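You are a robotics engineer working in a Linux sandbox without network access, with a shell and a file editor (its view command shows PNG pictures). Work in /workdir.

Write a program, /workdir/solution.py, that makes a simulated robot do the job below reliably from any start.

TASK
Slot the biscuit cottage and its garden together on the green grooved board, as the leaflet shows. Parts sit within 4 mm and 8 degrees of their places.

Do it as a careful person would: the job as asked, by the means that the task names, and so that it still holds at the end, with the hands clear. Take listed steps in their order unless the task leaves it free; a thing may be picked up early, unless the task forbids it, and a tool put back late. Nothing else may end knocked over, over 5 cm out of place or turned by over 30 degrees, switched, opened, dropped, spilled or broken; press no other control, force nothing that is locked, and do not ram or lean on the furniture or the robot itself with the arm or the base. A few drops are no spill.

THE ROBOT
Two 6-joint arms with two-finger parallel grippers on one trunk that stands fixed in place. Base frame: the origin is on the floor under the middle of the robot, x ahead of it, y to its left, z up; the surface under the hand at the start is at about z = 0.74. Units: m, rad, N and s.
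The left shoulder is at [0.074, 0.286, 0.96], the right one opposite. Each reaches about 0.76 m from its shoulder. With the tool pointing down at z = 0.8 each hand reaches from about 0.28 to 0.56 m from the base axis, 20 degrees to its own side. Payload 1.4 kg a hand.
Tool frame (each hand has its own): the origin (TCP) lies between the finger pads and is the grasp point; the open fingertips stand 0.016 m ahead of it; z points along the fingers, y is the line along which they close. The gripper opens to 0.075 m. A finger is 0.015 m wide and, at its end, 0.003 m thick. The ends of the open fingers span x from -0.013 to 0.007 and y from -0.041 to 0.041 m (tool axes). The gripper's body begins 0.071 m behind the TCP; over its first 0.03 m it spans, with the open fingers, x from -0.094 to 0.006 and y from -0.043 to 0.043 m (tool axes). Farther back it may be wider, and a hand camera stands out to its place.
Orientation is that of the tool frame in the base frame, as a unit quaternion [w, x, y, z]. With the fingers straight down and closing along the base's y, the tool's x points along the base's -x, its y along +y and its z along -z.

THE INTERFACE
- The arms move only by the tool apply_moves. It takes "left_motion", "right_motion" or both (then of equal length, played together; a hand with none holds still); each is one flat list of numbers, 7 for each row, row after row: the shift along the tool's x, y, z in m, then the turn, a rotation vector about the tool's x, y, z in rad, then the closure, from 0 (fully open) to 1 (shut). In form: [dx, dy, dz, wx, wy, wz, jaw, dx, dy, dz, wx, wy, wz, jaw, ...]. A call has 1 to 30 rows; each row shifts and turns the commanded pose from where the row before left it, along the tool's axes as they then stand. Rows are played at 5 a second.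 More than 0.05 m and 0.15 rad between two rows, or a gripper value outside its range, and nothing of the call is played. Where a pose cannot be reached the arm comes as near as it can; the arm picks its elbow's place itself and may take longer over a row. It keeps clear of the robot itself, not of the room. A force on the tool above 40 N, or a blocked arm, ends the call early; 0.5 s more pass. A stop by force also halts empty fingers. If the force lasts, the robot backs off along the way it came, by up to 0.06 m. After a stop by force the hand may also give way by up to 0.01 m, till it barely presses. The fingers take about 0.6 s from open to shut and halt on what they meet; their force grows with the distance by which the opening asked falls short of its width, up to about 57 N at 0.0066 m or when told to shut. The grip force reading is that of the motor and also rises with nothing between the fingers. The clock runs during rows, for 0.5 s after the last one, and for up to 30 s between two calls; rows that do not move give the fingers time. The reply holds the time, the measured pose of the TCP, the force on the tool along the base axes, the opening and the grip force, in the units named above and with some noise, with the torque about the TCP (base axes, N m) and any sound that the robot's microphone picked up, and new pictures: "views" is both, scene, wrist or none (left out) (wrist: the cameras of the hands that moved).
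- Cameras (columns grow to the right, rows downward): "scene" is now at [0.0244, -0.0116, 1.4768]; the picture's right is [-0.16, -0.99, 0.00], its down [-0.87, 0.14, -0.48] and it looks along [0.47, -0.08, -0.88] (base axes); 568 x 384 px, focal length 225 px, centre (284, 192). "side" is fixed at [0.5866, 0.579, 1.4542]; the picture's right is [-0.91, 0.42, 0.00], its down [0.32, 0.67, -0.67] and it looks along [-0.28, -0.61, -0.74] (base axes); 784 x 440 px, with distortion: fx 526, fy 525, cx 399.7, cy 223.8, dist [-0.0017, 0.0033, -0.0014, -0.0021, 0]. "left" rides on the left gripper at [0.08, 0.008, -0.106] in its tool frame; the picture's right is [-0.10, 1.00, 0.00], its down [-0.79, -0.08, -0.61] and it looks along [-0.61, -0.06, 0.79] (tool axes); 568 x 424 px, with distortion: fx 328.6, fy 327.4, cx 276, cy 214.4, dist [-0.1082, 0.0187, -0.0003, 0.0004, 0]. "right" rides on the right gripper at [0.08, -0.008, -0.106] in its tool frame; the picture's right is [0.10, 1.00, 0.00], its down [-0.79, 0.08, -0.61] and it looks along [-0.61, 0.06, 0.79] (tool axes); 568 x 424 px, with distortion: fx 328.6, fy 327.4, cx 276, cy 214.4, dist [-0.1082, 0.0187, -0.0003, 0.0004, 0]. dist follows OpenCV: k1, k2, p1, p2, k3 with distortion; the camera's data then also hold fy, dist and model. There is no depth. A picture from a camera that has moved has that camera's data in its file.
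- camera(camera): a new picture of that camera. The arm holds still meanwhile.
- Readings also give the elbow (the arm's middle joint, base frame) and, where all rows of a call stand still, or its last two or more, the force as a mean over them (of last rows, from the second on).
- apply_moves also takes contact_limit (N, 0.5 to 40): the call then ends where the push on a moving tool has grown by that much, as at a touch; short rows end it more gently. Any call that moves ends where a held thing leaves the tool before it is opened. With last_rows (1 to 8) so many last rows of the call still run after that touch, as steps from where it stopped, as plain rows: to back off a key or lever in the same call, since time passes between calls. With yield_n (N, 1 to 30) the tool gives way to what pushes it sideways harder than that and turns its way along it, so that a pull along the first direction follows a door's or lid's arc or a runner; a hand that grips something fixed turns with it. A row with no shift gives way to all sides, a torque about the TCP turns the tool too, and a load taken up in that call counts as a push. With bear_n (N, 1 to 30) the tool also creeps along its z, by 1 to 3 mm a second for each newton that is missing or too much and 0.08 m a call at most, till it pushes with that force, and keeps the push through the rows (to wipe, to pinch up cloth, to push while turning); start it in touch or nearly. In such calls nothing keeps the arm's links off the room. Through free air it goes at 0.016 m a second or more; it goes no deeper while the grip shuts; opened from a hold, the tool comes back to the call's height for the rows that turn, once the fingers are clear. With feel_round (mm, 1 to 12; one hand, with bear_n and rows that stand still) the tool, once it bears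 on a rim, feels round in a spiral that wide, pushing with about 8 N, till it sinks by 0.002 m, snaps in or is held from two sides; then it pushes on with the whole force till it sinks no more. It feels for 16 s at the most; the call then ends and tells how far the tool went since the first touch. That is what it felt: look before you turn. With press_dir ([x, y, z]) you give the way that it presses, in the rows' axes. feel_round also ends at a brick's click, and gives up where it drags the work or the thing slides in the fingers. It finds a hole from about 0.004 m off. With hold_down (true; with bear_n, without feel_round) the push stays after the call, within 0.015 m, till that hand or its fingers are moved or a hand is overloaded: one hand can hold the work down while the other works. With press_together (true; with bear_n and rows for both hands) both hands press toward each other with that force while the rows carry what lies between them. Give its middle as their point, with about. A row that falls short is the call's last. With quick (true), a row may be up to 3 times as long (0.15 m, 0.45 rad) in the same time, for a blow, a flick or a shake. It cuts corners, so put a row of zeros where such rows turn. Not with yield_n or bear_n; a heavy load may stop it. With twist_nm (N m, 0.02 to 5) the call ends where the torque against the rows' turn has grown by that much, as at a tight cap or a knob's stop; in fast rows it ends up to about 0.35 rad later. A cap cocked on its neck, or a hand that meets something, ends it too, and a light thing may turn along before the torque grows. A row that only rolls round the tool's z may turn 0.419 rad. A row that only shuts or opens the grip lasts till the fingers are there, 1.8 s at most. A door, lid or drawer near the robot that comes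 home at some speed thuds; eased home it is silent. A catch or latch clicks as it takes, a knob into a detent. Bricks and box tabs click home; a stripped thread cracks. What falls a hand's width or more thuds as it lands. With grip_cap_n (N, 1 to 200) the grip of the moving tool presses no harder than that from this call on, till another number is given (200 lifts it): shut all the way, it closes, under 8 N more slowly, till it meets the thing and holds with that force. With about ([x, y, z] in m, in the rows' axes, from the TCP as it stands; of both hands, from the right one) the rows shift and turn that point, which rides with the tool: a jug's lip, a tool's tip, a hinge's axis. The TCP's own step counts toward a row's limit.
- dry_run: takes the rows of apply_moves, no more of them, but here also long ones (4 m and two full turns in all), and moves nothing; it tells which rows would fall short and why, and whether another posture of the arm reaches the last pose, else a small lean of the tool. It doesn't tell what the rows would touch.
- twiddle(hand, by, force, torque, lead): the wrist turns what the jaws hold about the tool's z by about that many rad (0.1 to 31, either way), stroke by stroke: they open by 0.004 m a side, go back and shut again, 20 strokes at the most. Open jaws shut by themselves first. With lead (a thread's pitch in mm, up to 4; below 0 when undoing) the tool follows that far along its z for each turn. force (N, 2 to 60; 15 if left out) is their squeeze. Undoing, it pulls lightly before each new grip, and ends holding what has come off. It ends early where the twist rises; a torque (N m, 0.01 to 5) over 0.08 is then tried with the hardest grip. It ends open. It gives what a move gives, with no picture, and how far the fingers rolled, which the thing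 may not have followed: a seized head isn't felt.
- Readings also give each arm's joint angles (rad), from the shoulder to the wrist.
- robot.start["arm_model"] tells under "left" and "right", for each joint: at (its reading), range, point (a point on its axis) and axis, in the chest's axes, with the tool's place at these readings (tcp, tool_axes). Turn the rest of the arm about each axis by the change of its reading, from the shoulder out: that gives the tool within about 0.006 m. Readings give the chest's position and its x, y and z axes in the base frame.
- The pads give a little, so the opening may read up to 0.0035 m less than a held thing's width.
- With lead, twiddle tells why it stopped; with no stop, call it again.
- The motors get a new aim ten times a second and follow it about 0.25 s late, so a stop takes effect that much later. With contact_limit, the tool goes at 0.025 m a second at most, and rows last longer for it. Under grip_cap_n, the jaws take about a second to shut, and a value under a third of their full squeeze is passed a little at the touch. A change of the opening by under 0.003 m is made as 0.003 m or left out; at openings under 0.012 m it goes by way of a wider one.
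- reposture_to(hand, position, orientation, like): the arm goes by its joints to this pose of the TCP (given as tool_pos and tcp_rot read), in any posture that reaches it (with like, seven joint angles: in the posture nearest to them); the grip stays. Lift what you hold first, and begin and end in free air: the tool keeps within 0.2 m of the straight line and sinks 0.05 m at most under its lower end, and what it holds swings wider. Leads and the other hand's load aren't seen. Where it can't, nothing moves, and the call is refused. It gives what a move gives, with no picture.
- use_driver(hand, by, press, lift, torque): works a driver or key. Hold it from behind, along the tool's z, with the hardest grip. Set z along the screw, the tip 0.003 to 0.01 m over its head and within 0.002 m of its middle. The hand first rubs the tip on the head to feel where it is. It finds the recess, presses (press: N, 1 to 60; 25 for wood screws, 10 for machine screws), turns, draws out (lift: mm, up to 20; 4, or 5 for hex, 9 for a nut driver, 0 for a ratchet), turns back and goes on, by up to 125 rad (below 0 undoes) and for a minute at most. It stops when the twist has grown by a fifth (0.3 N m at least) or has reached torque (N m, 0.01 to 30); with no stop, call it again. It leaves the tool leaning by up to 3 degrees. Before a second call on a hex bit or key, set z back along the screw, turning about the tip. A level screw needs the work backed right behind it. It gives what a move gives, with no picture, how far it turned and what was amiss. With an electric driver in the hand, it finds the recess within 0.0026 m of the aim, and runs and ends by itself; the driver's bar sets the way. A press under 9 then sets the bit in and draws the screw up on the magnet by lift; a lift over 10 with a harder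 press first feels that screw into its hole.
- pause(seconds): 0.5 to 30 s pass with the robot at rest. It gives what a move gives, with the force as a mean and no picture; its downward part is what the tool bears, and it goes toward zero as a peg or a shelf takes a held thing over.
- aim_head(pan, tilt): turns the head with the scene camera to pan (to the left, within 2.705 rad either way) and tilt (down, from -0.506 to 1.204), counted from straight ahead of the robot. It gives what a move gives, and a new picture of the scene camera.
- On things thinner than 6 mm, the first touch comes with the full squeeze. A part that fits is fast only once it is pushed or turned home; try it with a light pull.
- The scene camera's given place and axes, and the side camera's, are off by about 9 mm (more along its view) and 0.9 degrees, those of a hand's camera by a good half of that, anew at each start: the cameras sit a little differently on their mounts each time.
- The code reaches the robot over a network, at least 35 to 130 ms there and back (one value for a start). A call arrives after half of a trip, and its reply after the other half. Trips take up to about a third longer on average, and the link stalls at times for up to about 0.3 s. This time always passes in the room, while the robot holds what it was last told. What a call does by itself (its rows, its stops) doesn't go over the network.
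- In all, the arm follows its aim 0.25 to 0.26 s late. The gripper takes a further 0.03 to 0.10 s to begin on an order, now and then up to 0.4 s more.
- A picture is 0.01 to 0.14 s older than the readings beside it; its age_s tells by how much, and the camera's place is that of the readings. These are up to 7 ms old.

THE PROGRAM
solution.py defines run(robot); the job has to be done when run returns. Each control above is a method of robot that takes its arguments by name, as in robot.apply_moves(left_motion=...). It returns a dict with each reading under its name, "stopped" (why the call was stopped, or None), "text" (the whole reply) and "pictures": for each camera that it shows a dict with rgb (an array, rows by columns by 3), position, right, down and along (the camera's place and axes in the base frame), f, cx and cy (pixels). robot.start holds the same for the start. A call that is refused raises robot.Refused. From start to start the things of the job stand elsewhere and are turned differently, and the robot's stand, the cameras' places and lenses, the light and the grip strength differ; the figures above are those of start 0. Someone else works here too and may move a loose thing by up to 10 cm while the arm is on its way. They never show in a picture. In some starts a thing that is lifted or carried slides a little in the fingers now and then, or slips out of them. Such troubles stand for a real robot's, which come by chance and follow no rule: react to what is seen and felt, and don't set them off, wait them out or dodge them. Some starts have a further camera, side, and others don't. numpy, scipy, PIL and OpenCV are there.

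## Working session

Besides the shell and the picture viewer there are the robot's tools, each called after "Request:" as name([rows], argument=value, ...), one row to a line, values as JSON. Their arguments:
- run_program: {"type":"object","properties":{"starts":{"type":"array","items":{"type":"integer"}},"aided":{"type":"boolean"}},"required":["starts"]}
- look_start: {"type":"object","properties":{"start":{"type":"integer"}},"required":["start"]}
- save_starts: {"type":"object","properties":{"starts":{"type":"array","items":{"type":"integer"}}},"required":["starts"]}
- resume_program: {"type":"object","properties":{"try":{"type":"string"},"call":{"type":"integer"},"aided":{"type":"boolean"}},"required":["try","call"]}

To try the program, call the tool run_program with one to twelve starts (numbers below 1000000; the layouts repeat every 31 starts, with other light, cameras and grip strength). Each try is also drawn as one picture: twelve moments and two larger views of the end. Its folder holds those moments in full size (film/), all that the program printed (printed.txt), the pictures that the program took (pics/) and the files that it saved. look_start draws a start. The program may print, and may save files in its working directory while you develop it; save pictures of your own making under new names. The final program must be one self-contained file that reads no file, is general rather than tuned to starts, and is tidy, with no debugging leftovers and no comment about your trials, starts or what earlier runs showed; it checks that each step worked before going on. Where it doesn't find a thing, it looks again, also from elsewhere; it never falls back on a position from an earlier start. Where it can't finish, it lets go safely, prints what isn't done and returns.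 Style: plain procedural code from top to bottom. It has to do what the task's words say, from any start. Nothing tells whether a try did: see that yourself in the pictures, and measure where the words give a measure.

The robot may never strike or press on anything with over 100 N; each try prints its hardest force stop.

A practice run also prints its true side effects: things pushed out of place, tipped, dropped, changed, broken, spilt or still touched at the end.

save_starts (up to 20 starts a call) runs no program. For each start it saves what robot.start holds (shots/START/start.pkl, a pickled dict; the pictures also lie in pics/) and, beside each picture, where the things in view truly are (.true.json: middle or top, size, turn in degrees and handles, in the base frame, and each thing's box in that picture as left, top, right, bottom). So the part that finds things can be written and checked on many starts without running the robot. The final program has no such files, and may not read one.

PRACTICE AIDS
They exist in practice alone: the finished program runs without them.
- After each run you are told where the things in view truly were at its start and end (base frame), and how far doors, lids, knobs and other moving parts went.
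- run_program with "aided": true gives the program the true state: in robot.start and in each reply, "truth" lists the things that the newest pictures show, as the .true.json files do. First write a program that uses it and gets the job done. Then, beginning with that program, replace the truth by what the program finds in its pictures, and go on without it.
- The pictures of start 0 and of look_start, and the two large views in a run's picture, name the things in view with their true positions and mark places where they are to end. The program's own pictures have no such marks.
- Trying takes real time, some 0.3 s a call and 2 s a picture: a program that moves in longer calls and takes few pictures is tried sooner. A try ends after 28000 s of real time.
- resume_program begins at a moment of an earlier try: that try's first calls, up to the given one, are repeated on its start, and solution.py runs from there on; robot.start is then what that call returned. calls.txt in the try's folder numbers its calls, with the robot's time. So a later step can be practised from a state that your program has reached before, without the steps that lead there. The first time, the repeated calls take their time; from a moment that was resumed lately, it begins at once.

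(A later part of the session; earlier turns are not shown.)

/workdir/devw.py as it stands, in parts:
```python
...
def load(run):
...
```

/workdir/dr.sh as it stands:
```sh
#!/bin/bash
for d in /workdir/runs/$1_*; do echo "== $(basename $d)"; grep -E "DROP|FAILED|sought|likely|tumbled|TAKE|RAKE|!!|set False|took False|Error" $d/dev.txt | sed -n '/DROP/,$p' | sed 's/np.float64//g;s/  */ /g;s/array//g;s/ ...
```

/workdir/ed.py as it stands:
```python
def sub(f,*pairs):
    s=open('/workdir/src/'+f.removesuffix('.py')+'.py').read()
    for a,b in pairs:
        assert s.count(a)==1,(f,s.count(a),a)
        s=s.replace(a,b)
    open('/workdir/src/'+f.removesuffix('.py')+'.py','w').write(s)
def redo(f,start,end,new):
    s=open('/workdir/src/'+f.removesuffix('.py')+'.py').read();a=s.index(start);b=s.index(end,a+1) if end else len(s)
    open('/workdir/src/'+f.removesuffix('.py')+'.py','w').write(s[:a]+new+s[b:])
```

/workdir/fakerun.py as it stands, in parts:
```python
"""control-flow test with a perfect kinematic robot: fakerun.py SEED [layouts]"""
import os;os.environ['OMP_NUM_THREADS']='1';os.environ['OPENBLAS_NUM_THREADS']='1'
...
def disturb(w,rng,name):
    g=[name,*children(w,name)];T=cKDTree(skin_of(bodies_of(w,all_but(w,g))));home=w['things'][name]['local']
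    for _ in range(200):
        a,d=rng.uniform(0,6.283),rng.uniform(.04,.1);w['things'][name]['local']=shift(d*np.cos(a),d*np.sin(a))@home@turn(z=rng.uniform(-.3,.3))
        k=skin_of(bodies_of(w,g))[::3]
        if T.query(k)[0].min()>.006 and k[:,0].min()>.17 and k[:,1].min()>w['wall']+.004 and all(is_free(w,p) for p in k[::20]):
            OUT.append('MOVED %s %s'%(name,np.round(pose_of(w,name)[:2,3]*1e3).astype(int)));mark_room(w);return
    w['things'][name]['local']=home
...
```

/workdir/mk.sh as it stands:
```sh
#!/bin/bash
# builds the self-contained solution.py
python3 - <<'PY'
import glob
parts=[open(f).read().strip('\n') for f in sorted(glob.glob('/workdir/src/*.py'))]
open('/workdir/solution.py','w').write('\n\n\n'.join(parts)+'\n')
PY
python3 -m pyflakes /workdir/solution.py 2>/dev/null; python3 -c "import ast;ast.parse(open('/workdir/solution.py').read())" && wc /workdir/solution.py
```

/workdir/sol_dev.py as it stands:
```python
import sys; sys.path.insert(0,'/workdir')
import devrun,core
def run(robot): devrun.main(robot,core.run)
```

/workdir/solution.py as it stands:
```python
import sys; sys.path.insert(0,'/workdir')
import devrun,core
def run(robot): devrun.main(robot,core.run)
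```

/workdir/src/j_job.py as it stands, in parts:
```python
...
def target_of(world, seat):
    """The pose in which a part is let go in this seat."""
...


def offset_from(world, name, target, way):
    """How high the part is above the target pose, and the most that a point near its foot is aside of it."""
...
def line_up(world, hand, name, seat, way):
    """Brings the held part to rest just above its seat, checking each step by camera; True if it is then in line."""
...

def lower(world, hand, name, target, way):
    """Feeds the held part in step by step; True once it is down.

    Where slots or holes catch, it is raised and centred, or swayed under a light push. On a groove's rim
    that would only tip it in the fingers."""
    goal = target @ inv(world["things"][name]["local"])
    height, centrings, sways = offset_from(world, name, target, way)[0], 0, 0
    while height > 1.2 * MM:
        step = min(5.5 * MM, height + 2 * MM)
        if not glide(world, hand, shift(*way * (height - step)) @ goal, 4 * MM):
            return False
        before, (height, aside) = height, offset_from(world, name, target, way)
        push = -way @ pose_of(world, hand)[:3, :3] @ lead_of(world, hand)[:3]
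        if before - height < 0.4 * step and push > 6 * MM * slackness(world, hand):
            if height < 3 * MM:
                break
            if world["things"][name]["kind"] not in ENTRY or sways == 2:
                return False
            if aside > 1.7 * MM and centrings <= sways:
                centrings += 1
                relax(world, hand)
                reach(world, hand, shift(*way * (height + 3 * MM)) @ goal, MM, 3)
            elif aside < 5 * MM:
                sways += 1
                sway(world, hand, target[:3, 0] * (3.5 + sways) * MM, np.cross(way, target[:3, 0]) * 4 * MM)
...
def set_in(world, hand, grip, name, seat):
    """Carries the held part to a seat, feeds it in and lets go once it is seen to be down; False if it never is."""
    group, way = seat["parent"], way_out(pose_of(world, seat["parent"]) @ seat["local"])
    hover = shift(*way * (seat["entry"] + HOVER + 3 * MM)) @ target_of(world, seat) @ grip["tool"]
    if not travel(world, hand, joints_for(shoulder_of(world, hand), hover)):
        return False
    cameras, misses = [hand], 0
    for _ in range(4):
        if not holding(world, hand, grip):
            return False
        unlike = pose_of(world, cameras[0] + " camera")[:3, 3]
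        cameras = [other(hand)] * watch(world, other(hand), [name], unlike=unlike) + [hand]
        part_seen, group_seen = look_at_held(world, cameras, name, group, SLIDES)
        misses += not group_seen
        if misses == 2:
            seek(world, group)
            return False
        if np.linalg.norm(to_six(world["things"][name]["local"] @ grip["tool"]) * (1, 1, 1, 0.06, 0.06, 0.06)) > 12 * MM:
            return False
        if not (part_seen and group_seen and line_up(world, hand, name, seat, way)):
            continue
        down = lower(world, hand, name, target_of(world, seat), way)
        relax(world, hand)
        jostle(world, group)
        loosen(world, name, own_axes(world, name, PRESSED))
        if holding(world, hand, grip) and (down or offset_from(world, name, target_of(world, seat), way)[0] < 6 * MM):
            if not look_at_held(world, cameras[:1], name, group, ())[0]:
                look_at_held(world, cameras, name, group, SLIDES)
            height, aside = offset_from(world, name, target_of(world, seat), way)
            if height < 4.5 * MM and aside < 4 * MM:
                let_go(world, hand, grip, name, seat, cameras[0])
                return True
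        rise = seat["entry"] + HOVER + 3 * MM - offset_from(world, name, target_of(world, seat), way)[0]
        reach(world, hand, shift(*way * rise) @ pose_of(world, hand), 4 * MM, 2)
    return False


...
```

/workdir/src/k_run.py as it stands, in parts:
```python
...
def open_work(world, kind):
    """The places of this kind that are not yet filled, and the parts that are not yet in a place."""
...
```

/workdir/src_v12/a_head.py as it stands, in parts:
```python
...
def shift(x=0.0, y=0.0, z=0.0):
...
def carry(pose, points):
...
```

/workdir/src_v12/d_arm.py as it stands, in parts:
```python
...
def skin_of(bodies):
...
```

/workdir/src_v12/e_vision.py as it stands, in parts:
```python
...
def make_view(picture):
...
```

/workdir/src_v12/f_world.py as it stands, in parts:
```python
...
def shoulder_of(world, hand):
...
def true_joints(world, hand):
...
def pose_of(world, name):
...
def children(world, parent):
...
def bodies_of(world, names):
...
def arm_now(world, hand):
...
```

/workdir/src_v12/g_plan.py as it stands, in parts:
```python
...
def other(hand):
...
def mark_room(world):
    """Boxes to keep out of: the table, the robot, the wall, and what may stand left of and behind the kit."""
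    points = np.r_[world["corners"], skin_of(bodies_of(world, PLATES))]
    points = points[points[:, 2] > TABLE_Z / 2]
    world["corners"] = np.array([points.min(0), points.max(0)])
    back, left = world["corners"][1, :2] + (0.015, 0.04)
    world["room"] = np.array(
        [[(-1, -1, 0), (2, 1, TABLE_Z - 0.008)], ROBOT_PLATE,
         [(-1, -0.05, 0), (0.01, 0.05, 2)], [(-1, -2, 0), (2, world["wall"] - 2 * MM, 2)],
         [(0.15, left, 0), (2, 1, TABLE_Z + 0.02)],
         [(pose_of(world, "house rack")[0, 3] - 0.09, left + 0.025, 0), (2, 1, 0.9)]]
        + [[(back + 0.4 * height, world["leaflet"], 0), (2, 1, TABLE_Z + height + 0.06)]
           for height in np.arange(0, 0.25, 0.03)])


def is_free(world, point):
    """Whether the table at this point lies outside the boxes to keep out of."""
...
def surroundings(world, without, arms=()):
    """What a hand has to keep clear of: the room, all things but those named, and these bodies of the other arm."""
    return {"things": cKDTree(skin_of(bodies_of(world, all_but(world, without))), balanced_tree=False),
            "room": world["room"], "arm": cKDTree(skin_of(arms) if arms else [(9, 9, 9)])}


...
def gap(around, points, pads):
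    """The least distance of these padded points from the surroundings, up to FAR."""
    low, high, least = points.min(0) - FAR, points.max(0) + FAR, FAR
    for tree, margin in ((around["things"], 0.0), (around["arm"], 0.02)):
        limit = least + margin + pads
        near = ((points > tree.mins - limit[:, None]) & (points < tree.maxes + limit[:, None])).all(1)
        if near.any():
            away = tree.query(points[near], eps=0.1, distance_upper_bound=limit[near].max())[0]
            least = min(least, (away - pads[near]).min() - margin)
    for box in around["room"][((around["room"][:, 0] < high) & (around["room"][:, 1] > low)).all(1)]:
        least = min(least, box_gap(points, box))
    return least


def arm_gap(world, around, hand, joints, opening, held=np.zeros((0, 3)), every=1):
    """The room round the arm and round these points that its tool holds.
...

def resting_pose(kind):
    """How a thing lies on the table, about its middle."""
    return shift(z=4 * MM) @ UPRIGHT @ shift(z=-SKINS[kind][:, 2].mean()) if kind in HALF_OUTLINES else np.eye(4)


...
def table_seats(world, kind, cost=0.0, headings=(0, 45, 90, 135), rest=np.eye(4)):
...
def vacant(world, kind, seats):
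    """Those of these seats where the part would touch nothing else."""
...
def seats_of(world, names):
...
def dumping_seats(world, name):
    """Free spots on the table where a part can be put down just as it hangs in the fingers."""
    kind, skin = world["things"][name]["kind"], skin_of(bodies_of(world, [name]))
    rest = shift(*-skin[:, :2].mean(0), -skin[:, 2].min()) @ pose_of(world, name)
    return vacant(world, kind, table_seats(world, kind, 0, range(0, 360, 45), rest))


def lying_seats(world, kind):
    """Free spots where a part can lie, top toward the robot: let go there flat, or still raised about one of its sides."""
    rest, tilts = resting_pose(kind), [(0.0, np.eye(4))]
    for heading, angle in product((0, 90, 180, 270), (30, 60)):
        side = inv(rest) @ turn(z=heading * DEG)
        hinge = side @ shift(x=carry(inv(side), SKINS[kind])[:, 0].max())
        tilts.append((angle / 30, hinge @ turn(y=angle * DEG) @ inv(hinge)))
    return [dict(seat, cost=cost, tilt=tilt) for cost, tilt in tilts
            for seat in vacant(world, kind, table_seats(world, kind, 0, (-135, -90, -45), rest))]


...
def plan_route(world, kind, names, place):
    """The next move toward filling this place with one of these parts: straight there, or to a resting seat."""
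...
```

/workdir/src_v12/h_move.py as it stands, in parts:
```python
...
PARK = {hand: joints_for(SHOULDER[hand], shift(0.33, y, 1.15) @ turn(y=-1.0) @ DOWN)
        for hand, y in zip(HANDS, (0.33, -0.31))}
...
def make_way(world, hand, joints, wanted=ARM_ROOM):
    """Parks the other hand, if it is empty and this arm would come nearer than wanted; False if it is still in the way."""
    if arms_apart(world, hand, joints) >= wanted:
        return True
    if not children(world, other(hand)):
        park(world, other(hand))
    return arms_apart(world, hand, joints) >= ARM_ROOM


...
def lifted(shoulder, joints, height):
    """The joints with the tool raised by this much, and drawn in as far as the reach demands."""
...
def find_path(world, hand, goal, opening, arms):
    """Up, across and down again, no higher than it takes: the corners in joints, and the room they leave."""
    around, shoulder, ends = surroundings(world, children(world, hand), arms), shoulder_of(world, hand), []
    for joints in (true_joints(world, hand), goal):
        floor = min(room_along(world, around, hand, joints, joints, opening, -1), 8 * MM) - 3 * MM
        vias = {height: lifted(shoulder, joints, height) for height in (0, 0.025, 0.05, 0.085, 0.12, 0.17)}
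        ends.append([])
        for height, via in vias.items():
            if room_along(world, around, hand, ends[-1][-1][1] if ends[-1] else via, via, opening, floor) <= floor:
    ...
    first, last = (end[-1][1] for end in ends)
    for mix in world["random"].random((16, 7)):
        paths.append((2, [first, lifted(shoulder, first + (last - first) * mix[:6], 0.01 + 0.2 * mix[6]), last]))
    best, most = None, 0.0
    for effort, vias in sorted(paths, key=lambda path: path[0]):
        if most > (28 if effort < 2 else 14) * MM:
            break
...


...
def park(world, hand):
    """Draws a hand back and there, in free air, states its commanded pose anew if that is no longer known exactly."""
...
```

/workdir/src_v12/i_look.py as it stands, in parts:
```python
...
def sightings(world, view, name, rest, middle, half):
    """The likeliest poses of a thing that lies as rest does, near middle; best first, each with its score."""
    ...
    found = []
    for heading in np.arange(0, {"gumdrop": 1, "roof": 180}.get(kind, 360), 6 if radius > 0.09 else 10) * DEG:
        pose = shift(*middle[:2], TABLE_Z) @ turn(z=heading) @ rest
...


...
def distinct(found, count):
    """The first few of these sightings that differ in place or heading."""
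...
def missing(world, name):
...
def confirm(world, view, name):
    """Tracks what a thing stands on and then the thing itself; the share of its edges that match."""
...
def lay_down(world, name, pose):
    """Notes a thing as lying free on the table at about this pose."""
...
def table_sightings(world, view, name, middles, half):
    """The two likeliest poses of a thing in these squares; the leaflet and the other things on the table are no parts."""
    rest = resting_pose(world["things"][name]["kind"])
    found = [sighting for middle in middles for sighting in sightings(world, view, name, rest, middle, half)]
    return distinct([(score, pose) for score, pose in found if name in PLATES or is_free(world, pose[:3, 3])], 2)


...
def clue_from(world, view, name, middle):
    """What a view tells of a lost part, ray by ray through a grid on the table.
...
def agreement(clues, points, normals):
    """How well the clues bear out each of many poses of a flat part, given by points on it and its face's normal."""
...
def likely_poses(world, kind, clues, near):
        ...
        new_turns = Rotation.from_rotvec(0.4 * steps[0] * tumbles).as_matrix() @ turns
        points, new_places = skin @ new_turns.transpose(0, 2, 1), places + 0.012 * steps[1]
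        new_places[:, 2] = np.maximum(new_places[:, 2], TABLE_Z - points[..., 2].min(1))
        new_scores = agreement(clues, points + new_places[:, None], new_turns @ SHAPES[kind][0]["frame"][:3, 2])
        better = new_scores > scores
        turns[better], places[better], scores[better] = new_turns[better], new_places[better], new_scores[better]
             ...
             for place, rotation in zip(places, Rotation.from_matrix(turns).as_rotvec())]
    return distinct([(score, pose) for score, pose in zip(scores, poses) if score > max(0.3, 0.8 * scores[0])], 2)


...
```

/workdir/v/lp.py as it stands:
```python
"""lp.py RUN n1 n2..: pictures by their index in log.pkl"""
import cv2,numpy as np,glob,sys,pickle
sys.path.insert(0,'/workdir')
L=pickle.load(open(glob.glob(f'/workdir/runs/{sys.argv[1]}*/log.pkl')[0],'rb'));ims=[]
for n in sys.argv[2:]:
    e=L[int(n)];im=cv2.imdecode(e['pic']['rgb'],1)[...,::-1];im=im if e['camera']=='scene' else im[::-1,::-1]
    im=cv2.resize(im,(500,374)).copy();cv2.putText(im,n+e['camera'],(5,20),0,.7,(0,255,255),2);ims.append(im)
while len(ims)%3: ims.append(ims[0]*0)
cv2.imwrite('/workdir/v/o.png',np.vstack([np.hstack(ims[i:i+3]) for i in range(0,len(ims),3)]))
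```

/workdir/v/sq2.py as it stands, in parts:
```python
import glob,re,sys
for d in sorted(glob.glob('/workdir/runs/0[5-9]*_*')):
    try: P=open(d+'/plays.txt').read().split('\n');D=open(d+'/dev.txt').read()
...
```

```bash
cd /workdir; python3 - <<'E'
from ed import *
sub('g_plan',
('''    back, left = world["corners"][1, :2] + (0.015, 0.04)
''','''    back, left = world["corners"][1, :2] + (0.015, 0.04)
    cleared = max(left, *(pose_of(world, name)[1, 3] + 0.025 for name in children(world, None)))
'''),
('[(0.15, left, 0), (2, 1, TABLE_Z + 0.02)]','[(0.15, cleared, 0), (2, 1, TABLE_Z + 0.02)]'),
('''    """Free spots on the table where a part can be put down just as it hangs in the fingers."""
    kind, skin = world["things"][name]["kind"], skin_of(bodies_of(world, [name]))
    rest = shift(*-skin[:, :2].mean(0), -skin[:, 2].min()) @ pose_of(world, name)
    return vacant(world, kind, table_seats(world, kind, 0, range(0, 360, 45), rest))
''','''    """Free spots on the table where a part can be put down just as it hangs, with the fingertips clear of the table."""
    kind, skin = world["things"][name]["kind"], skin_of(bodies_of(world, [name]))
    rest = shift(*-skin[:, :2].mean(0), -skin[:, 2].min()) @ pose_of(world, name)
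    tips = skin_of(arm_now(world, world["things"][name]["parent"])[:2])[:, 2].min()
    tilt = inv(rest) @ shift(z=max(skin[:, 2].min() - tips + 2 * MM, 0)) @ rest
    return [dict(seat, tilt=tilt) for seat in vacant(world, kind, table_seats(world, kind, 0, range(0, 360, 45), rest))]
'''),
('''def resting_pose(kind):
    """How a thing lies on the table, about its middle."""
''','''def lying_pose(kind):
    """How a thing lies on the table, about its middle."""
'''),
('rest, tilts = resting_pose(kind),','rest, tilts = lying_pose(kind),'))
sub('j_job',
('''def lower(world, hand, name, target, way):''','''def lower(world, hand, name, seat, way):'''),
('''    goal = target @ inv(world["things"][name]["local"])
    height, centrings''','''    target = target_of(world, seat)
    goal = target @ inv(world["things"][name]["local"])
    height, centrings'''),
('if world["things"][name]["kind"] not in ENTRY or sways == 2:','if seat["entry"] <= RAIL * MM or sways == 2:'),
('down = lower(world, hand, name, target_of(world, seat), way)','down = lower(world, hand, name, seat, way)'),
('''    cameras, misses = [hand], 0
''','''    cameras, misses, near = [hand], 0, 4 * MM if group else 9 * MM
'''),
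('if not (part_seen and group_seen and line_up(world, hand, name, seat, way)):','if not (part_seen and group_seen and (line_up(world, hand, name, seat, way) or not group)):'),
('(down or offset_from(world, name, target_of(world, seat), way)[0] < 6 * MM):','(down or offset_from(world, name, target_of(world, seat), way)[0] < near + 2 * MM):'),
('if height < 4.5 * MM and aside < 4 * MM:','if height < near + 0.5 * MM and aside < near:'))
sub('i_look',
('''    """The two likeliest poses of a thing in these squares; the leaflet and the other things on the table are no parts."""
    rest = resting_pose(world["things"][name]["kind"])
    found = [sighting for middle in middles for sighting in sightings(world, view, name, rest, middle, half)]
    return distinct([(score, pose) for score, pose in found if name in PLATES or is_free(world, pose[:3, 3])], 2)
''','''    """The two likeliest poses of a thing that lies or stands in these squares.

    What is wholly on the leaflet or among the other things on the table is no part."""
    kind = world["things"][name]["kind"]
    found = [sighting for middle, rest in product(middles, [lying_pose(kind)] + [np.eye(4)] * (kind in HALF_OUTLINES))
             for sighting in sightings(world, view, name, rest, middle, half)]
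    points = np.outer((-1, 0, 1), (0.045 * (kind == "roof"), 0, 0))
    return distinct([(score, pose) for score, pose in found
                     if name in PLATES or any(is_free(world, point) for point in carry(pose, points))], 2)
'''))
E
grep -n "resting_pose" src/*.py *.py v/*.py | grep -v "^fallback\|^src_"; cat > t.py <<'E'
import pickle,sys,time
from core import *
L=pickle.load(open('runs/072_start156/log.pkl','rb'))
def view_of(e):
    w=e.get('after',e['world']);q=dict(e['pic']);q['rgb']=cv2.imdecode(q['rgb'],1);v=make_view(q);v['camera']=e['camera']+' camera';v['pose']=pose_of(w,v['camera']);return w,v
near=np.array([.292,-.205,.751])
def d(p): return np.round(p[:3,3]*1e3),round(np.degrees(np.arccos(p[2,2]))),round(np.degrees(np.arctan2(p[1,0],p[0,0])))
for n in (179,182,183,184,185,190):
    w,v=view_of(L[n]);t=time.time()
    r=table_sightings(w,v,'fence 2',*(HEAD_SQUARES if n==179 else ([near],.14)))
    print(n,[(round(float(s),2),*d(p)) for s,p in r],round(time.time()-t,1))
    best=r[0][1]
    if n==179:
        for m in (174,175,176,177):
            w2,v2=view_of(L[m]);lay_down(w2,'fence 2',best);print('  confirm',m,confirm(w2,v2,'fence 2'),d(pose_of(w2,'fence 2')));P=pose_of(w2,'fence 2')
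clues=[]
for n in (182,183,184):
    w,v=view_of(L[n]);clues.append(clue_from(w,v,'fence 2',near))
pts=carry(P,SKINS['fence'])[None];print(agreement(clues,pts,(P@SHAPES['fence'][0]['frame'])[None,:3,2]))
import core,inspect as I
E
python3 t.py
```

```text
e1.py:154:('''    rest = resting_pose(world["things"][name]["kind"])
e1.py:157:    rest = resting_pose(world["things"][name]["kind"])
v/lie.py:13:        p=a+(b-a)*rng.uniform(.1,1)+rng.normal(0,.03,3);lay_down(w,n,shift(*p[:2],TABLE_Z)@turn(z=rng.uniform(0,6.28))@resting_pose(kind));pr=prop_up(w,n)
v/lie2.py:13:        p=a+(b-a)*rng.uniform(.1,1)+rng.normal(0,.03,3);lay_down(w,n,shift(*p[:2],TABLE_Z)@turn(z=rng.uniform(0,6.28))@resting_pose(kind));pr=prop_up(w,n)
v/lie3.py:14:    flat=vacant(w,kind,table_seats(kind,0,(-135,-90,-45),resting_pose(kind)));pm=plan_move(w,kind,src,flat)
179 [(0.83, array([ 294., -194.,  740.]), 0, 100), (0.83, array([ 294., -194.,  740.]), 0, -80)] 1.5
  confirm 174 0.9796750940480782 (array([ 292., -196.,  740.]), 0, 95)
  confirm 175 0.8141579147764247 (array([ 293., -195.,  740.]), 0, 95)
  confirm 176 0.9873765743983951 (array([ 293., -196.,  740.]), 0, 95)
  confirm 177 0.8081012705016235 (array([ 293., -195.,  740.]), 0, 95)
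182 [(0.92, array([ 295., -193.,  740.]), 0, 90), (0.92, array([ 295., -193.,  740.]), 0, -90)] 0.2
183 [(0.88, array([ 295., -193.,  740.]), 0, 100), (0.88, array([ 295., -193.,  740.]), 0, -80)] 0.2
184 [(0.88, array([ 295., -193.,  740.]), 0, 100), (0.88, array([ 295., -193.,  740.]), 0, -80)] 0.2
185 [(0.92, array([ 295., -196.,  740.]), 0, 90), (0.92, array([ 295., -196.,  740.]), 0, -90)] 0.2
190 [(0.87, array([ 292., -196.,  740.]), 0, 90), (0.87, array([ 292., -196.,  740.]), 0, -90)] 0.2
[0.08586417]
```

```bash
cd /workdir; python3 - <<'E'
from ed import *
sub('i_look',
('''    for heading in np.arange(0, {"gumdrop": 1, "roof": 180}.get(kind, 360), 6 if radius > 0.09 else 10) * DEG:''',
'''    span = 360 if name in PLATES or rest[2, 2] < 0.5 else 1 if kind == "gumdrop" else 180
    for heading in np.arange(0, span, 6 if radius > 0.09 else 10) * DEG:'''))
E
grep -H "likely\|tumbled" runs/0[4-7]*/dev.txt | sed 's/np.float64//g;s/  */ /g;s/runs.//;s/.dev.txt//' | cut -c1-170 | tail -50
```

```text
057_start107: 227 likely []
057_start107: 227 tumbled False cleft tree 8 [400. 0. 36.] tilt 0 (array([ 455., -129., 754.]), 95)
057_start110: 163 likely [(0.55, 558.0, -316.0, 773.0, 114), (0.53, 560.0, -317.0, 775.0, 111)]
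057_start110: 182 tumbled False cleft tree 8 [ 559. -321. 773.] tilt 111 (array([ 568., -311., 784.]), 0)
057_start110: 202 likely [(0.36, 560.0, -311.0, 779.0, 8), (0.34, 561.0, -311.0, 783.0, 7)]
057_start110: 211 tumbled True cleft tree 8 [ 562. -312. 782.] tilt 1 (array([ 568., -311., 784.]), 0)
057_start110: 299 likely [(1.83, 570.0, 129.0, 750.0, 96), (1.8, 569.0, 128.0, 750.0, 94)]
057_start110: 315 tumbled True wall 1 [571. 128. 752.] tilt 97 (array([575., 126., 753.]), 97)
057_start110: 373 likely [(1.55, 589.0, 118.0, 748.0, 92), (1.51, 586.0, 120.0, 750.0, 92)]
057_start110: 385 tumbled True wall 1 [588. 121. 747.] tilt 92 (array([593., 118., 749.]), 92)
057_start94: 205 likely [(1.35, 524.0, -356.0, 757.0, 107), (1.35, 522.0, -355.0, 758.0, 105)]
057_start94: 216 tumbled True cleft tree 8 [ 528. -355. 758.] tilt 100 (array([ 529., -346., 759.]), 100)
057_start94: 280 likely [(1.48, 490.0, -369.0, 760.0, 85), (1.36, 491.0, -367.0, 762.0, 99)]
057_start94: 294 tumbled True cleft tree 8 [ 497. -369. 761.] tilt 90 (array([ 499., -363., 761.]), 90)
057_start94: 533 likely [(1.93, 303.0, 48.0, 755.0, 91), (1.92, 304.0, 50.0, 755.0, 90)]
057_start94: 547 tumbled True wall 1 [303. 51. 760.] tilt 93 (array([303., 52., 758.]), 90)
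057_start94: 769 likely [(1.92, 432.0, 61.0, 755.0, 96), (1.92, 433.0, 55.0, 758.0, 89)]
057_start94: 800 tumbled True wall 1 [431. 59. 757.] tilt 90 (array([431., 62., 758.]), 90)
057_start95: 242 likely [(1.9, 425.0, 222.0, 758.0, 88), (1.82, 420.0, 218.0, 755.0, 103)]
057_start95: 255 tumbled True wall 1 [423. 220. 758.] tilt 80 (array([421., 222., 758.]), 101)
057_start97: 157 likely [(0.41, 563.0, -116.0, 774.0, 5), (0.38, 563.0, -117.0, 772.0, 6)]
057_start97: 169 tumbled True cleft tree 8 [ 562. -116. 782.] tilt 1 (array([ 555., -116., 781.]), 0)
057_start97: 311 likely [(1.76, 569.0, -24.0, 753.0, 103), (1.66, 572.0, -24.0, 753.0, 103)]
057_start97: 325 tumbled True wall 1 [568. -24. 755.] tilt 98 (array([561., -22., 756.]), 99)
060_start135: 613 likely [(2.27, 359.0, 89.0, 747.0, 3), (2.24, 360.0, 91.0, 745.0, 2)]
060_start135: 632 tumbled True roof 2 [358. 90. 746.] tilt 6 None
060_start137: 590 likely [(2.42, 430.0, 199.0, 747.0, 3), (2.38, 432.0, 194.0, 747.0, 175)]
060_start137: 609 tumbled True roof 1 [429. 198. 747.] tilt 4 None
066_start144: 627 likely [(2.11, 499.0, 100.0, 751.0, 6), (2.1, 503.0, 99.0, 750.0, 176)]
066_start144: 650 tumbled True roof 1 [500. 100. 751.] tilt 9 None
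066_start145: 692 likely [(2.42, 428.0, 82.0, 754.0, 166), (2.34, 425.0, 81.0, 754.0, 167)]
066_start145: 715 tumbled True roof 2 [424. 82. 756.] tilt 13 None
066_start148:1362 likely [(1.01, 308.0, -118.0, 746.0, 88), (0.9, 306.0, -119.0, 746.0, 91)]
066_start148:1418 tumbled True fence 2 [ 308. -124. 752.] tilt 66 None
066_start149:2057 likely []
066_start149:2057 tumbled False toadstool 6 [400. 0. 24.] tilt 0 None
066_start149:2078 likely []
066_start149:2078 tumbled False toadstool 6 [400. 0. 24.] tilt 0 None
066_start149:2103 likely []
066_start149:2103 tumbled False toadstool 6 [400. 0. 24.] tilt 0 None
066_start149:2120 likely []
066_start149:2120 tumbled False toadstool 6 [400. 0. 24.] tilt 0 None
066_start149:2143 likely [(0.48, 489.0, -66.0, 766.0, 164), (0.46, 492.0, -62.0, 767.0, 134)]
066_start149:2191 tumbled False toadstool 6 [492. -62. 767.] tilt 134 None
066_start149:2206 likely [(0.32, 492.0, -63.0, 776.0, 159), (0.3, 494.0, -62.0, 766.0, 8)]
066_start149:2242 tumbled True toadstool 6 [493. -63. 767.] tilt 1 None
072_start156:1601 likely []
072_start156:1601 tumbled False fence 2 [400. 0. 19.] tilt 0 None
072_start157: 770 likely [(2.4, 278.0, 346.0, 745.0, 1), (2.39, 278.0, 347.0, 745.0, 179)]
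072_start157: 787 tumbled True roof 2 [277. 347. 745.] tilt 1 None
```

```bash
cd /workdir; cat > v/mkclues.py <<'E'
import pickle,sys,time,glob,re
sys.path.insert(0,'/workdir')
from core import *
def view_of(e):
    w=e['world'] if 'after' not in e else e['after'];q=dict(e['pic']);q['rgb']=cv2.imdecode(q['rgb'],1);v=make_view(q);v['camera']=e['camera']+' camera';v['pose']=pose_of(w,v['camera']);return w,v
out=[]
for d in sorted(glob.glob('/workdir/runs/0[5-9]*_*')):
    try: D=open(d+'/dev.txt').read()
    except: continue
    if 'likely' not in D: continue
    T=[l for l in D.split('\n') if 'tumbled' in l]
    L=pickle.load(open(d+'/log.pkl','rb'));k=0
    for i,e in enumerate(L):
        if 'likely' in e:
            kind,near,r=e['likely'];name=[n for n,t in e['world']['things'].items() if t['kind']==kind and missing(e['world'],n)]
            if name:
                clues=[]
                for x in L[i-2:i+1]:
                    if x['camera']!='scene' and missing(x['world'],name[0]):
                        w,v=view_of(x);clues.append(clue_from(w,v,name[0],near))
                out.append(dict(run=d.split('/')[-1],kind=kind,near=near,clues=clues,note=re.sub(' +',' ',T[k]) if k<len(T) else ''))
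            k+=1
pickle.dump(out,open('/workdir/v/clues.pkl','wb'));print(len(out))
E
python3 v/mkclues.py; cat > t.py <<'E'
import pickle,sys,time
import core
from core import *
from multiprocessing import Pool
def likely(kind,clues,near,thin,up,seed=0):
    random, middle, tumbles = np.random.default_rng(seed), SKINS[kind].mean(0), kind != "gumdrop"
    normal=SHAPES[kind][0]["frame"][:3, 2]
    skin = random.choice(SKINS[kind], 150) - middle
    inner=skin-thin*np.outer(skin@normal,normal)
    rv=Rotation.random(8000, random).as_rotvec()
    rv[:up]=np.outer(random.uniform(-np.pi,np.pi,up),UP)
    turns = Rotation.from_rotvec(rv * tumbles).as_matrix()
    places = np.r_[near[:2], TABLE_Z] + random.uniform((-0.12, -0.12, 0), (0.12, 0.12, 0.1), (len(turns), 3))
    places[:up,2]=TABLE_Z
    scores = np.full(len(turns), -np.inf)
    for stride in np.geomspace(1, 0.04, 240):
        steps = random.normal(size=(2, len(turns), 3)) * stride
        new_turns = Rotation.from_rotvec(0.4 * steps[0] * tumbles).as_matrix() @ turns
        new_places = places + 0.012 * steps[1]
        new_places[:, 2] = np.maximum(new_places[:, 2], TABLE_Z - (new_turns[:,2]@skin.T).min(1))
        new_scores = agreement(clues, inner @ new_turns.transpose(0, 2, 1) + new_places[:, None], new_turns @ normal)
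        better = new_scores > scores
        turns[better], places[better], scores[better] = new_turns[better], new_places[better], new_scores[better]
        best = np.argsort(-scores)[:max(int(0.9 * len(scores)), 200)]
        turns, places, scores = turns[best], places[best], scores[best]
    return '%.2f %s %3d'%(scores[0],np.round(places[0]*1e3).astype(int),np.degrees(np.arccos(turns[0][2,2])))
def one(c):
    return ' | '.join([c['run'][:3]+c['run'][9:]]+[likely(c['kind'],c['clues'],c['near'],t,u) for t,u in ((0,0),(.7,0),(.7,2000))]+[c['note'].split('tumbled')[-1].replace('array','')])
C=pickle.load(open('v/clues.pkl','rb'))
for l in Pool(2).imap(one,C): print(l[:200],flush=True)
E
OMP_NUM_THREADS=1 timeout 500 python3 t.py
```

```text
40
056100 | 1.30 [510 -71 766] 133 | 1.40 [510 -71 766] 130 | 1.40 [510 -71 766] 131 |  True roof 1 [510. -70. 769.] tilt 52 (([503., -72., 770.]), 38)
056100 | 2.33 [468 129 750]   9 | 2.36 [469 129 750]   4 | 2.36 [468 129 750]   7 |  True roof 1 [468. 128. 754.] tilt 6 (([469., 129., 755.]), 84)
056100 | 2.22 [489 122 750] 169 | 2.28 [489 122 751] 168 | 2.28 [489 122 751] 168 |  True roof 1 [488. 123. 753.] tilt 18 (([490., 123., 753.]), 108)
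056100 | 2.33 [475 150 753] 162 | 2.39 [476 150 754] 160 | 2.40 [476 150 753] 160 |  True roof 1 [474. 150. 756.] tilt 15 (([475., 151., 755.]), 107)
056101 | 1.99 [ 493 -195  757] 157 | 2.06 [ 493 -195  756] 154 | 2.06 [ 494 -195  756] 155 |  True roof 1 [ 491. -198. 759.] tilt 23 (([ 489., -193., 760.]), 113)
056101 | 1.63 [ 523 -183  767]  50 | 1.69 [ 522 -183  766]  48 | 1.69 [ 523 -183  766]  47 |  True roof 1 [ 519. -184. 769.] tilt 51 (([ 520., -179., 770.]), 141)
056101 | 1.33 [ 525 -184  767] 131 | 1.42 [ 526 -182  764]  47 | 1.42 [ 526 -181  765] 132 |  True roof 1 [ 524. -180. 769.] tilt 51 (([ 524., -177., 770.]), 40)
056101 | 2.05 [507   3 752] 172 | 2.13 [508   2 752] 171 | 2.13 [509   2 753] 171 |  True roof 1 [507. 5. 753.] tilt 10 (([511., 11., 754.]), 82)
056106 | 1.26 [ 480 -105  766]  43 | 1.35 [ 481 -103  764]  44 | 1.35 [ 481 -104  764]  43 |  True roof 1 [ 477. -103. 768.] tilt 48 (([476., -92., 769.]), 42)
056106 | 1.07 [ 492 -114  769]  53 | 1.17 [ 493 -112  770]  56 | 1.17 [ 492 -112  770]  56 |  True roof 1 [ 491. -112. 770.] tilt 57 (([ 492., -100., 772.]), 33)
056106 | 1.65 [ 480 -101  765]  44 | 1.72 [ 482 -103  765]  47 | 1.73 [ 483 -102  764]  48 |  True roof 1 [ 480. -102. 768.] tilt 47 (([482., -92., 769.]), 138)
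056106 | 0.99 [489 -78 767]  33 | 1.03 [483 -93 770] 113 | 1.03 [483 -93 771] 112 |  True roof 1 [484. -93. 770.] tilt 65 (([487., -83., 773.]), 25)
05699 | 2.10 [419 -20 754]   3 | 2.14 [419 -21 753]   7 | 2.15 [418 -20 753]   8 |  True roof 2 [416. -18. 756.] tilt 1 (([423., -15., 758.]), 90)
057107 | 0.04 [ 686 -190  855] 162 | 0.05 [ 708 -201  814] 155 | 0.06 [ 704 -191  825] 161 |  False cleft tree 8 [400. 0. 36.] tilt 0 (([ 455., -129., 754.]), 95)
057107 | 0.04 [ 706 -212  828]  89 | 0.06 [ 702 -193  827] 175 | 0.05 [ 698 -182  799]  40 |  False cleft tree 8 [400. 0. 36.] tilt 0 (([ 455., -129., 754.]), 95)
057107 | 0.06 [ 698 -204  837] 159 | 0.07 [ 706 -198  832] 165 | 0.00 [639 -39 858]  52 |  False cleft tree 8 [400. 0. 36.] tilt 0 (([ 455., -129., 754.]), 95)
057110 | 0.60 [ 561 -310  775]   6 | 0.75 [ 563 -309  779]   5 | 0.75 [ 563 -309  778]   3 |  False cleft tree 8 [ 559. -321. 773.] tilt 111 (([ 568., -311., 784.]), 0)
057110 | 0.41 [ 562 -308  776]   2 | 0.56 [ 562 -307  779]   0 | 0.55 [ 562 -307  779]   1 |  True cleft tree 8 [ 562. -312. 782.] tilt 1 (([ 568., -311., 784.]), 0)
057110 | 1.65 [574 127 750]  87 | 1.75 [575 127 750]  92 | 1.76 [575 128 749]  90 |  True wall 1 [571. 128. 752.] tilt 97 (([575., 126., 753.]), 97)
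057110 | 1.56 [591 119 747]  92 | 1.64 [589 119 750]  92 | 1.62 [589 118 750]  93 |  True wall 1 [588. 121. 747.] tilt 92 (([593., 118., 749.]), 92)
05794 | 1.52 [ 523 -356  759] 105 | 1.62 [ 524 -356  756] 105 | 1.62 [ 524 -356  756] 104 |  True cleft tree 8 [ 528. -355. 758.] tilt 100 (([ 529., -346., 759.]), 100)
05794 | 1.62 [ 490 -368  759]  89 | 1.65 [ 490 -368  756]  74 | 1.65 [ 490 -369  755]  75 |  True cleft tree 8 [ 497. -369. 761.] tilt 90 (([ 499., -363., 761.]), 90)
05794 | 1.92 [302  51 757]  90 | 1.97 [302  50 756]  84 | 1.97 [303  50 757]  85 |  True wall 1 [303. 51. 760.] tilt 93 (([303., 52., 758.]), 90)
05794 | 1.84 [433  57 755]  92 | 1.86 [433  62 754]  97 | 1.86 [433  62 753]  98 |  True wall 1 [431. 59. 757.] tilt 90 (([431., 62., 758.]), 90)
05795 | 1.78 [422 222 753] 107 | 1.83 [421 218 755] 105 | 1.83 [421 218 754] 105 |  True wall 1 [423. 220. 758.] tilt 80 (([421., 222., 758.]), 101)
05797 | 0.55 [ 563 -116  773]   2 | 0.71 [ 564 -116  774]   2 | 0.71 [ 565 -116  773]   2 |  True cleft tree 8 [ 562. -116. 782.] tilt 1 (([ 555., -116., 781.]), 0)
05797 | 1.73 [568 -25 753] 100 | 1.81 [572 -23 752] 104 | 1.81 [572 -23 752] 103 |  True wall 1 [568. -24. 755.] tilt 98 (([561., -22., 756.]), 99)
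060135 | 2.30 [360  91 745] 177 | 2.33 [360  90 746] 178 | 2.32 [360  90 746] 175 |  True roof 2 [358. 90. 746.] tilt 6 None
060137 | 2.41 [433 197 746]   1 | 2.45 [433 197 747]   2 | 2.45 [433 198 747]   3 |  True roof 1 [429. 198. 747.] tilt 4 None
066144 | 2.23 [502 100 752]   7 | 2.31 [502  99 751] 172 | 2.31 [502  99 750] 173 |  True roof 1 [500. 100. 751.] tilt 9 None
066145 | 2.36 [426  83 753]  13 | 2.42 [427  82 752]  13 | 2.42 [426  82 752]  14 |  True roof 2 [424. 82. 756.] tilt 13 None
066148 | 1.16 [ 308 -120  745]  91 | 1.21 [ 308 -121  747]  94 | 1.22 [ 309 -119  747]  97 |  True fence 2 [ 308. -124. 752.] tilt 66 None
066149 | 0.01 [ 403 -165  796] 102 | 0.01 [ 399 -157  807]  97 | 0.01 [ 407 -161  808] 102 |  False toadstool 6 [400. 0. 24.] tilt 0 None
066149 | 0.31 [491 -62 776]  13 | 0.53 [494 -63 779] 172 | 0.52 [489 -63 779]  14 |  False toadstool 6 [400. 0. 24.] tilt 0 None
066149 | 0.18 [492 -59 798]   8 | 0.31 [493 -64 781] 173 | 0.34 [492 -62 780] 173 |  False toadstool 6 [400. 0. 24.] tilt 0 None
066149 | 0.25 [494 -62 775]   9 | 0.51 [493 -62 776]   8 | 0.51 [493 -62 776]   9 |  False toadstool 6 [400. 0. 24.] tilt 0 None
066149 | 0.52 [490 -65 765] 141 | 0.69 [492 -64 764] 146 | 0.69 [492 -64 765] 146 |  False toadstool 6 [492. -62. 767.] tilt 134 None
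066149 | 0.38 [491 -62 778]   8 | 0.58 [493 -62 770]   1 | 0.59 [494 -62 770]   3 |  True toadstool 6 [493. -63. 767.] tilt 1 None
072156 | 0.25 [ 293 -191  767]  26 | 0.48 [ 295 -194  759]   2 | 0.49 [ 296 -194  758]   1 |  False fence 2 [400. 0. 19.] tilt 0 None
072157 | 2.34 [278 347 745] 177 | 2.36 [279 347 747] 173 | 2.36 [278 346 746]   3 |  True roof 2 [277. 347. 745.] tilt 1 None
```

```bash
cd /workdir; python3 - <<'E'
from ed import *
sub('i_look',
('''    skin = random.choice(SKINS[kind], 150) - middle
''','''    skin, normal = random.choice(SKINS[kind], 150) - middle, SHAPES[kind][0]["frame"][:3, 2]
    core = skin - 0.7 * np.outer(skin @ normal, normal)
'''),
('''        points, new_places = skin @ new_turns.transpose(0, 2, 1), places + 0.012 * steps[1]
        new_places[:, 2] = np.maximum(new_places[:, 2], TABLE_Z - points[..., 2].min(1))
        new_scores = agreement(clues, points + new_places[:, None], new_turns @ SHAPES[kind][0]["frame"][:3, 2])
''','''        new_places = places + 0.012 * steps[1]
        new_places[:, 2] = np.maximum(new_places[:, 2], TABLE_Z - (new_turns[:, 2] @ skin.T).min(1))
        new_scores = agreement(clues, core @ new_turns.transpose(0, 2, 1) + new_places[:, None], new_turns @ normal)
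'''),
('if score > max(0.3, 0.8 * scores[0])','if score > max(0.25, 0.8 * scores[0])'))
s=open('fakerun.py').read()
s=s.replace("all(is_free(w,p) for p in k[::20])","all(is_free(w,p-(0,.075*('roof' in name),0)) for p in k[::20]) and (d*np.sin(a)>float(os.environ.get('LEFT',-1)))")
open('fakerun.py','w').write(s)
E
cat > t.py <<'E'
import pickle,sys,time
from core import *
S=pickle.load(open('runs/072_start157/steps.pkl','rb'))
w=[s for s in S if s['call']>=329][0]['world'];mark_room(w)
w['failed']=[]
places,names=open_work(w,'roof');src=seats_of(w,names)
p=plan_route(w,'roof',names,places[0]);print(p and (p['cost'],p['hand'],p['grip']['tool'][:3,3]))
E
python3 t.py; (N=1 LEFT=.06 MOVE='roof 1,roof 2' timeout 540 python3 fakerun.py 7 0 2 3 5 7 8 10 11 13 14 15 16) 2>&1 | tail -12
```

```text
(np.float64(0.0), 'left', array([-0.    ,  0.    ,  0.0155]))
2 0.42  -94 MOVED roof 1 [361 288]|NOPARK l|! frog 0.2|NOPARK l|! frog 0.4|NOPARK l|! frog 1.0|FACE  frog 1.0|FACE  fence 1.6 61s
0 0.32   93 MOVED roof 1 [322 369]|FACE  gable 1.0|rake board 40| roof 2.0|rake roof 2 80 84s
5 0.37  -86 MOVED roof 1 [286 303]|NOPARK r|rake roof 2 80|rake board 40 111s
7 0.47  -86 MOVED roof 2 [334 297] 56s
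8 0.49  -90 MOVED roof 2 [363 250] 39s
3 0.36  -13 MOVED roof 2 [250 353]|rake board 80|FACE  fence 2.3|rake board 59 232s
10 0.49  -84 MOVED roof 1 [465 355]|rake board 40|FACE  fence 1.6 59s
11 0.51  -96 MOVED roof 1 [395 278]|rake board 40|rake gumdrop 2 150|FACE  fence 1.6 87s
13 0.46  -98 MOVED roof 1 [406 288]|FACE  fence 1.6 51s
14 0.46  -98 MOVED roof 2 [259 265]|FACE  fence 1.6 57s
15 0.37  -88 MOVED roof 2 [259 302]|FACE  toadstool 2.1|FACE  gate 1.0|FACE  fence 1.2 73s
16 0.47  -89 MOVED roof 1 [394 320]|FACE  fence 1.6 49s
```

```bash
cd /workdir; cat > t.py <<'E'
import sys,os
os.environ.update(N='1',LEFT='.06',MOVE='roof 1,roof 2');sys.argv=['x','7']
import fakerun,core,pickle,traceback
from core import *
g=core.travel;n=[0]
def tr(w,h,goal,*a):
    r=g(w,h,goal,*a)
    if not r and goal is PARK[h]:
        n[0]+=1
        print('NOPARK',h,[f.name for f in traceback.extract_stack()[2:-1] if f.name not in('h','tr')])
        for e in HANDS: print('  ',e,np.round(pose_of(w,e)[:3,3],3),np.round(true_joints(w,e),2),children(w,e))
        ar=surroundings(w,children(w,h),arm_now(w,other(h)));ar0=surroundings(w,children(w,h))
        j=true_joints(w,h);o=w['reading'][h+'_grip_width']
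        print('  gap here',arm_gap(w,ar,h,j,o),arm_gap(w,ar0,h,j,o),'park',arm_gap(w,ar,h,PARK[h],o),'path',find_path(w,h,PARK[h],o,arm_now(w,other(h)))[1],find_path(w,h,PARK[h],o,())[1])
        pickle.dump({k:v for k,v in w.items() if k!='robot'},open(f'/tmp/nopark_{n[0]}.pkl','wb'))
    return r
core.travel=tr
print(fakerun.one('2'));print(fakerun.one('5'))
E
python3 t.py
```

```text
NOPARK left ['build', 'take', 'travel', 'park']
   left [0.274 0.218 0.904] [ 0.1  -0.69  2.72  0.54 -0.73  0.91] []
   right [0.34  0.077 0.811] [ 1.11  0.76  1.52  0.53 -0.67  1.06] []
  gap here 0.00223777574437067 0.04 park 0.04 path 0.0 0.04
NOPARK left ['build', 'take', 'travel', 'park']
   left [0.274 0.218 0.904] [ 0.1  -0.69  2.72  0.54 -0.73  0.91] []
   right [0.34  0.077 0.811] [ 1.11  0.76  1.52  0.53 -0.67  1.06] []
  gap here 0.00223777574437067 0.04 park 0.04 path 0.0 0.04
NOPARK left ['build', 'take', 'travel', 'park']
   left [0.274 0.218 0.904] [ 0.1  -0.69  2.72  0.54 -0.73  0.91] []
   right [0.34  0.077 0.811] [ 1.11  0.76  1.52  0.53 -0.67  1.06] []
  gap here 0.00223777574437067 0.04 park 0.04 path 0.003321585607272512 0.04
2 0.42  -94 MOVED roof 1 [361 288]|NOPARK l|! frog 0.2|NOPARK l|! frog 0.4|NOPARK l|! frog 1.0|FACE  frog 1.0|FACE  fence 1.6 62s
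NOPARK right ['build', 'deliver', 'set_in', 'lower', 'glide', 'make_way', 'park']
   left [0.439 0.02  0.899] [-0.88  0.91  0.97  1.18  0.91 -0.68] ['gable 4']
   right [ 0.477 -0.149  0.959] [-0.01  0.74  1.51  1.22  1.22  1.86] []
  gap here 0.004187155975765446 0.04 park 0.04 path 0.005227139841374361 0.04
5 0.37  -86 MOVED roof 1 [286 303]|NOPARK r|rake roof 2 80|rake board 40 115s
```

```bash
cd /workdir; python3 - <<'E'
from ed import *
sub('h_move',
('''        park(world, other(hand))
        path, room = find_path''','''        park(world, other(hand)) or park(world, hand) and park(world, other(hand))
        path, room = find_path'''),
('''    for mix in world["random"].random((16, 7)):
        paths.append((2, [first, lifted(shoulder, first + (last - first) * mix[:6], 0.01 + 0.2 * mix[6]), last]))
''','''    for number, mix in enumerate(world["random"].random((48, 7))):
        via = lifted(shoulder, first + (last - first) * mix[:6], 0.01 + 0.2 * mix[6])
        paths.append((2 + number // 16, [first, via, last]))
'''),
('if most > (28 if effort < 2 else 14) * MM:','if most > (28 if effort < 2 else 14 if effort < 3 else 5) * MM:'))
E
cat > t.py <<'E'
import pickle,time
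from core import *
for n in (1,2,3,4):
    w=pickle.load(open(f'/tmp/nopark_{n}.pkl','rb'))
    for h in HANDS:
        t=time.time();print(n,h,round(1e3*find_path(w,h,PARK[h],w['reading'][h+'_grip_width'],arm_now(w,other(h)))[1],1),round(time.time()-t,1))
E
python3 t.py; grep -n "paths" src/h_move.py
```

```text
1 left 0.0 0.1
1 right 5.6 0.1
2 left 0.0 0.1
2 right 3.6 0.2
3 left 0.0 0.1
3 right 3.6 0.2
4 left 35.6 0.1
4 right 4.7 0.2
149:    paths = [(a + b, [first, last]) for a, first in ends[0] for b, last in ends[1]]
150:    paths += [(1 + a + b, [first, PARK[hand], last]) for a, first in ends[0][-2:] for b, last in ends[1][-2:]]
154:        paths.append((2 + number // 16, [first, via, last]))
156:    for effort, vias in sorted(paths, key=lambda path: path[0]):
```

```bash
cd /workdir; grep -n "pad" src/b_solids.py src/d_arm.py; python3 - <<'E'
from ed import *
sub('g_plan',
('''            "room": world["room"], "arm": cKDTree(skin_of(arms) if arms else [(9, 9, 9)])}''',
'''            "room": world["room"], "arm": cKDTree(skin_of(arms) if arms else [(9, 9, 9)]), "arm margin": 0.02}'''),
('(around["arm"], 0.02)):','(around["arm"], around["arm margin"])):'))
sub('h_move',
('''    """Up, across and down again, no higher than it takes: the corners in joints, and the room they leave."""
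    around, shoulder, ends = surroundings(world, children(world, hand), arms), shoulder_of(world, hand), []
''','''    """Up, across and down again, no higher than it takes: the corners in joints, and the room they leave.

    An arm that starts close by the other one may pass it that closely."""
    around, shoulder, ends = surroundings(world, children(world, hand), arms), shoulder_of(world, hand), []
    apart = (around["arm"].query(skin_of(arm_now(world, hand)))[0] - ARM_PADS).min()
    around["arm margin"] = np.clip(apart - 10 * MM, 8 * MM, around["arm margin"])
'''))
E
python3 t.py
```

```text
src/b_solids.py:77:            "box": np.array([corners.min(0), corners.max(0)]), "skin": skin, "pad": (0.6 * step - 1.8) * MM,
1 left 40.0 0.1
1 right 15.6 0.1
2 left 40.0 0.1
2 right 15.6 0.1
3 left 40.0 0.1
3 right 15.6 0.1
4 left 40.0 0.1
4 right 11.0 0.2
```

```bash
cd /workdir; ./mk.sh; cp solution.py fallback2.py; cp sol_dev.py solution.py; cp -r src src_v13
```

```text
  2211  14575 112394 /workdir/solution.py
```

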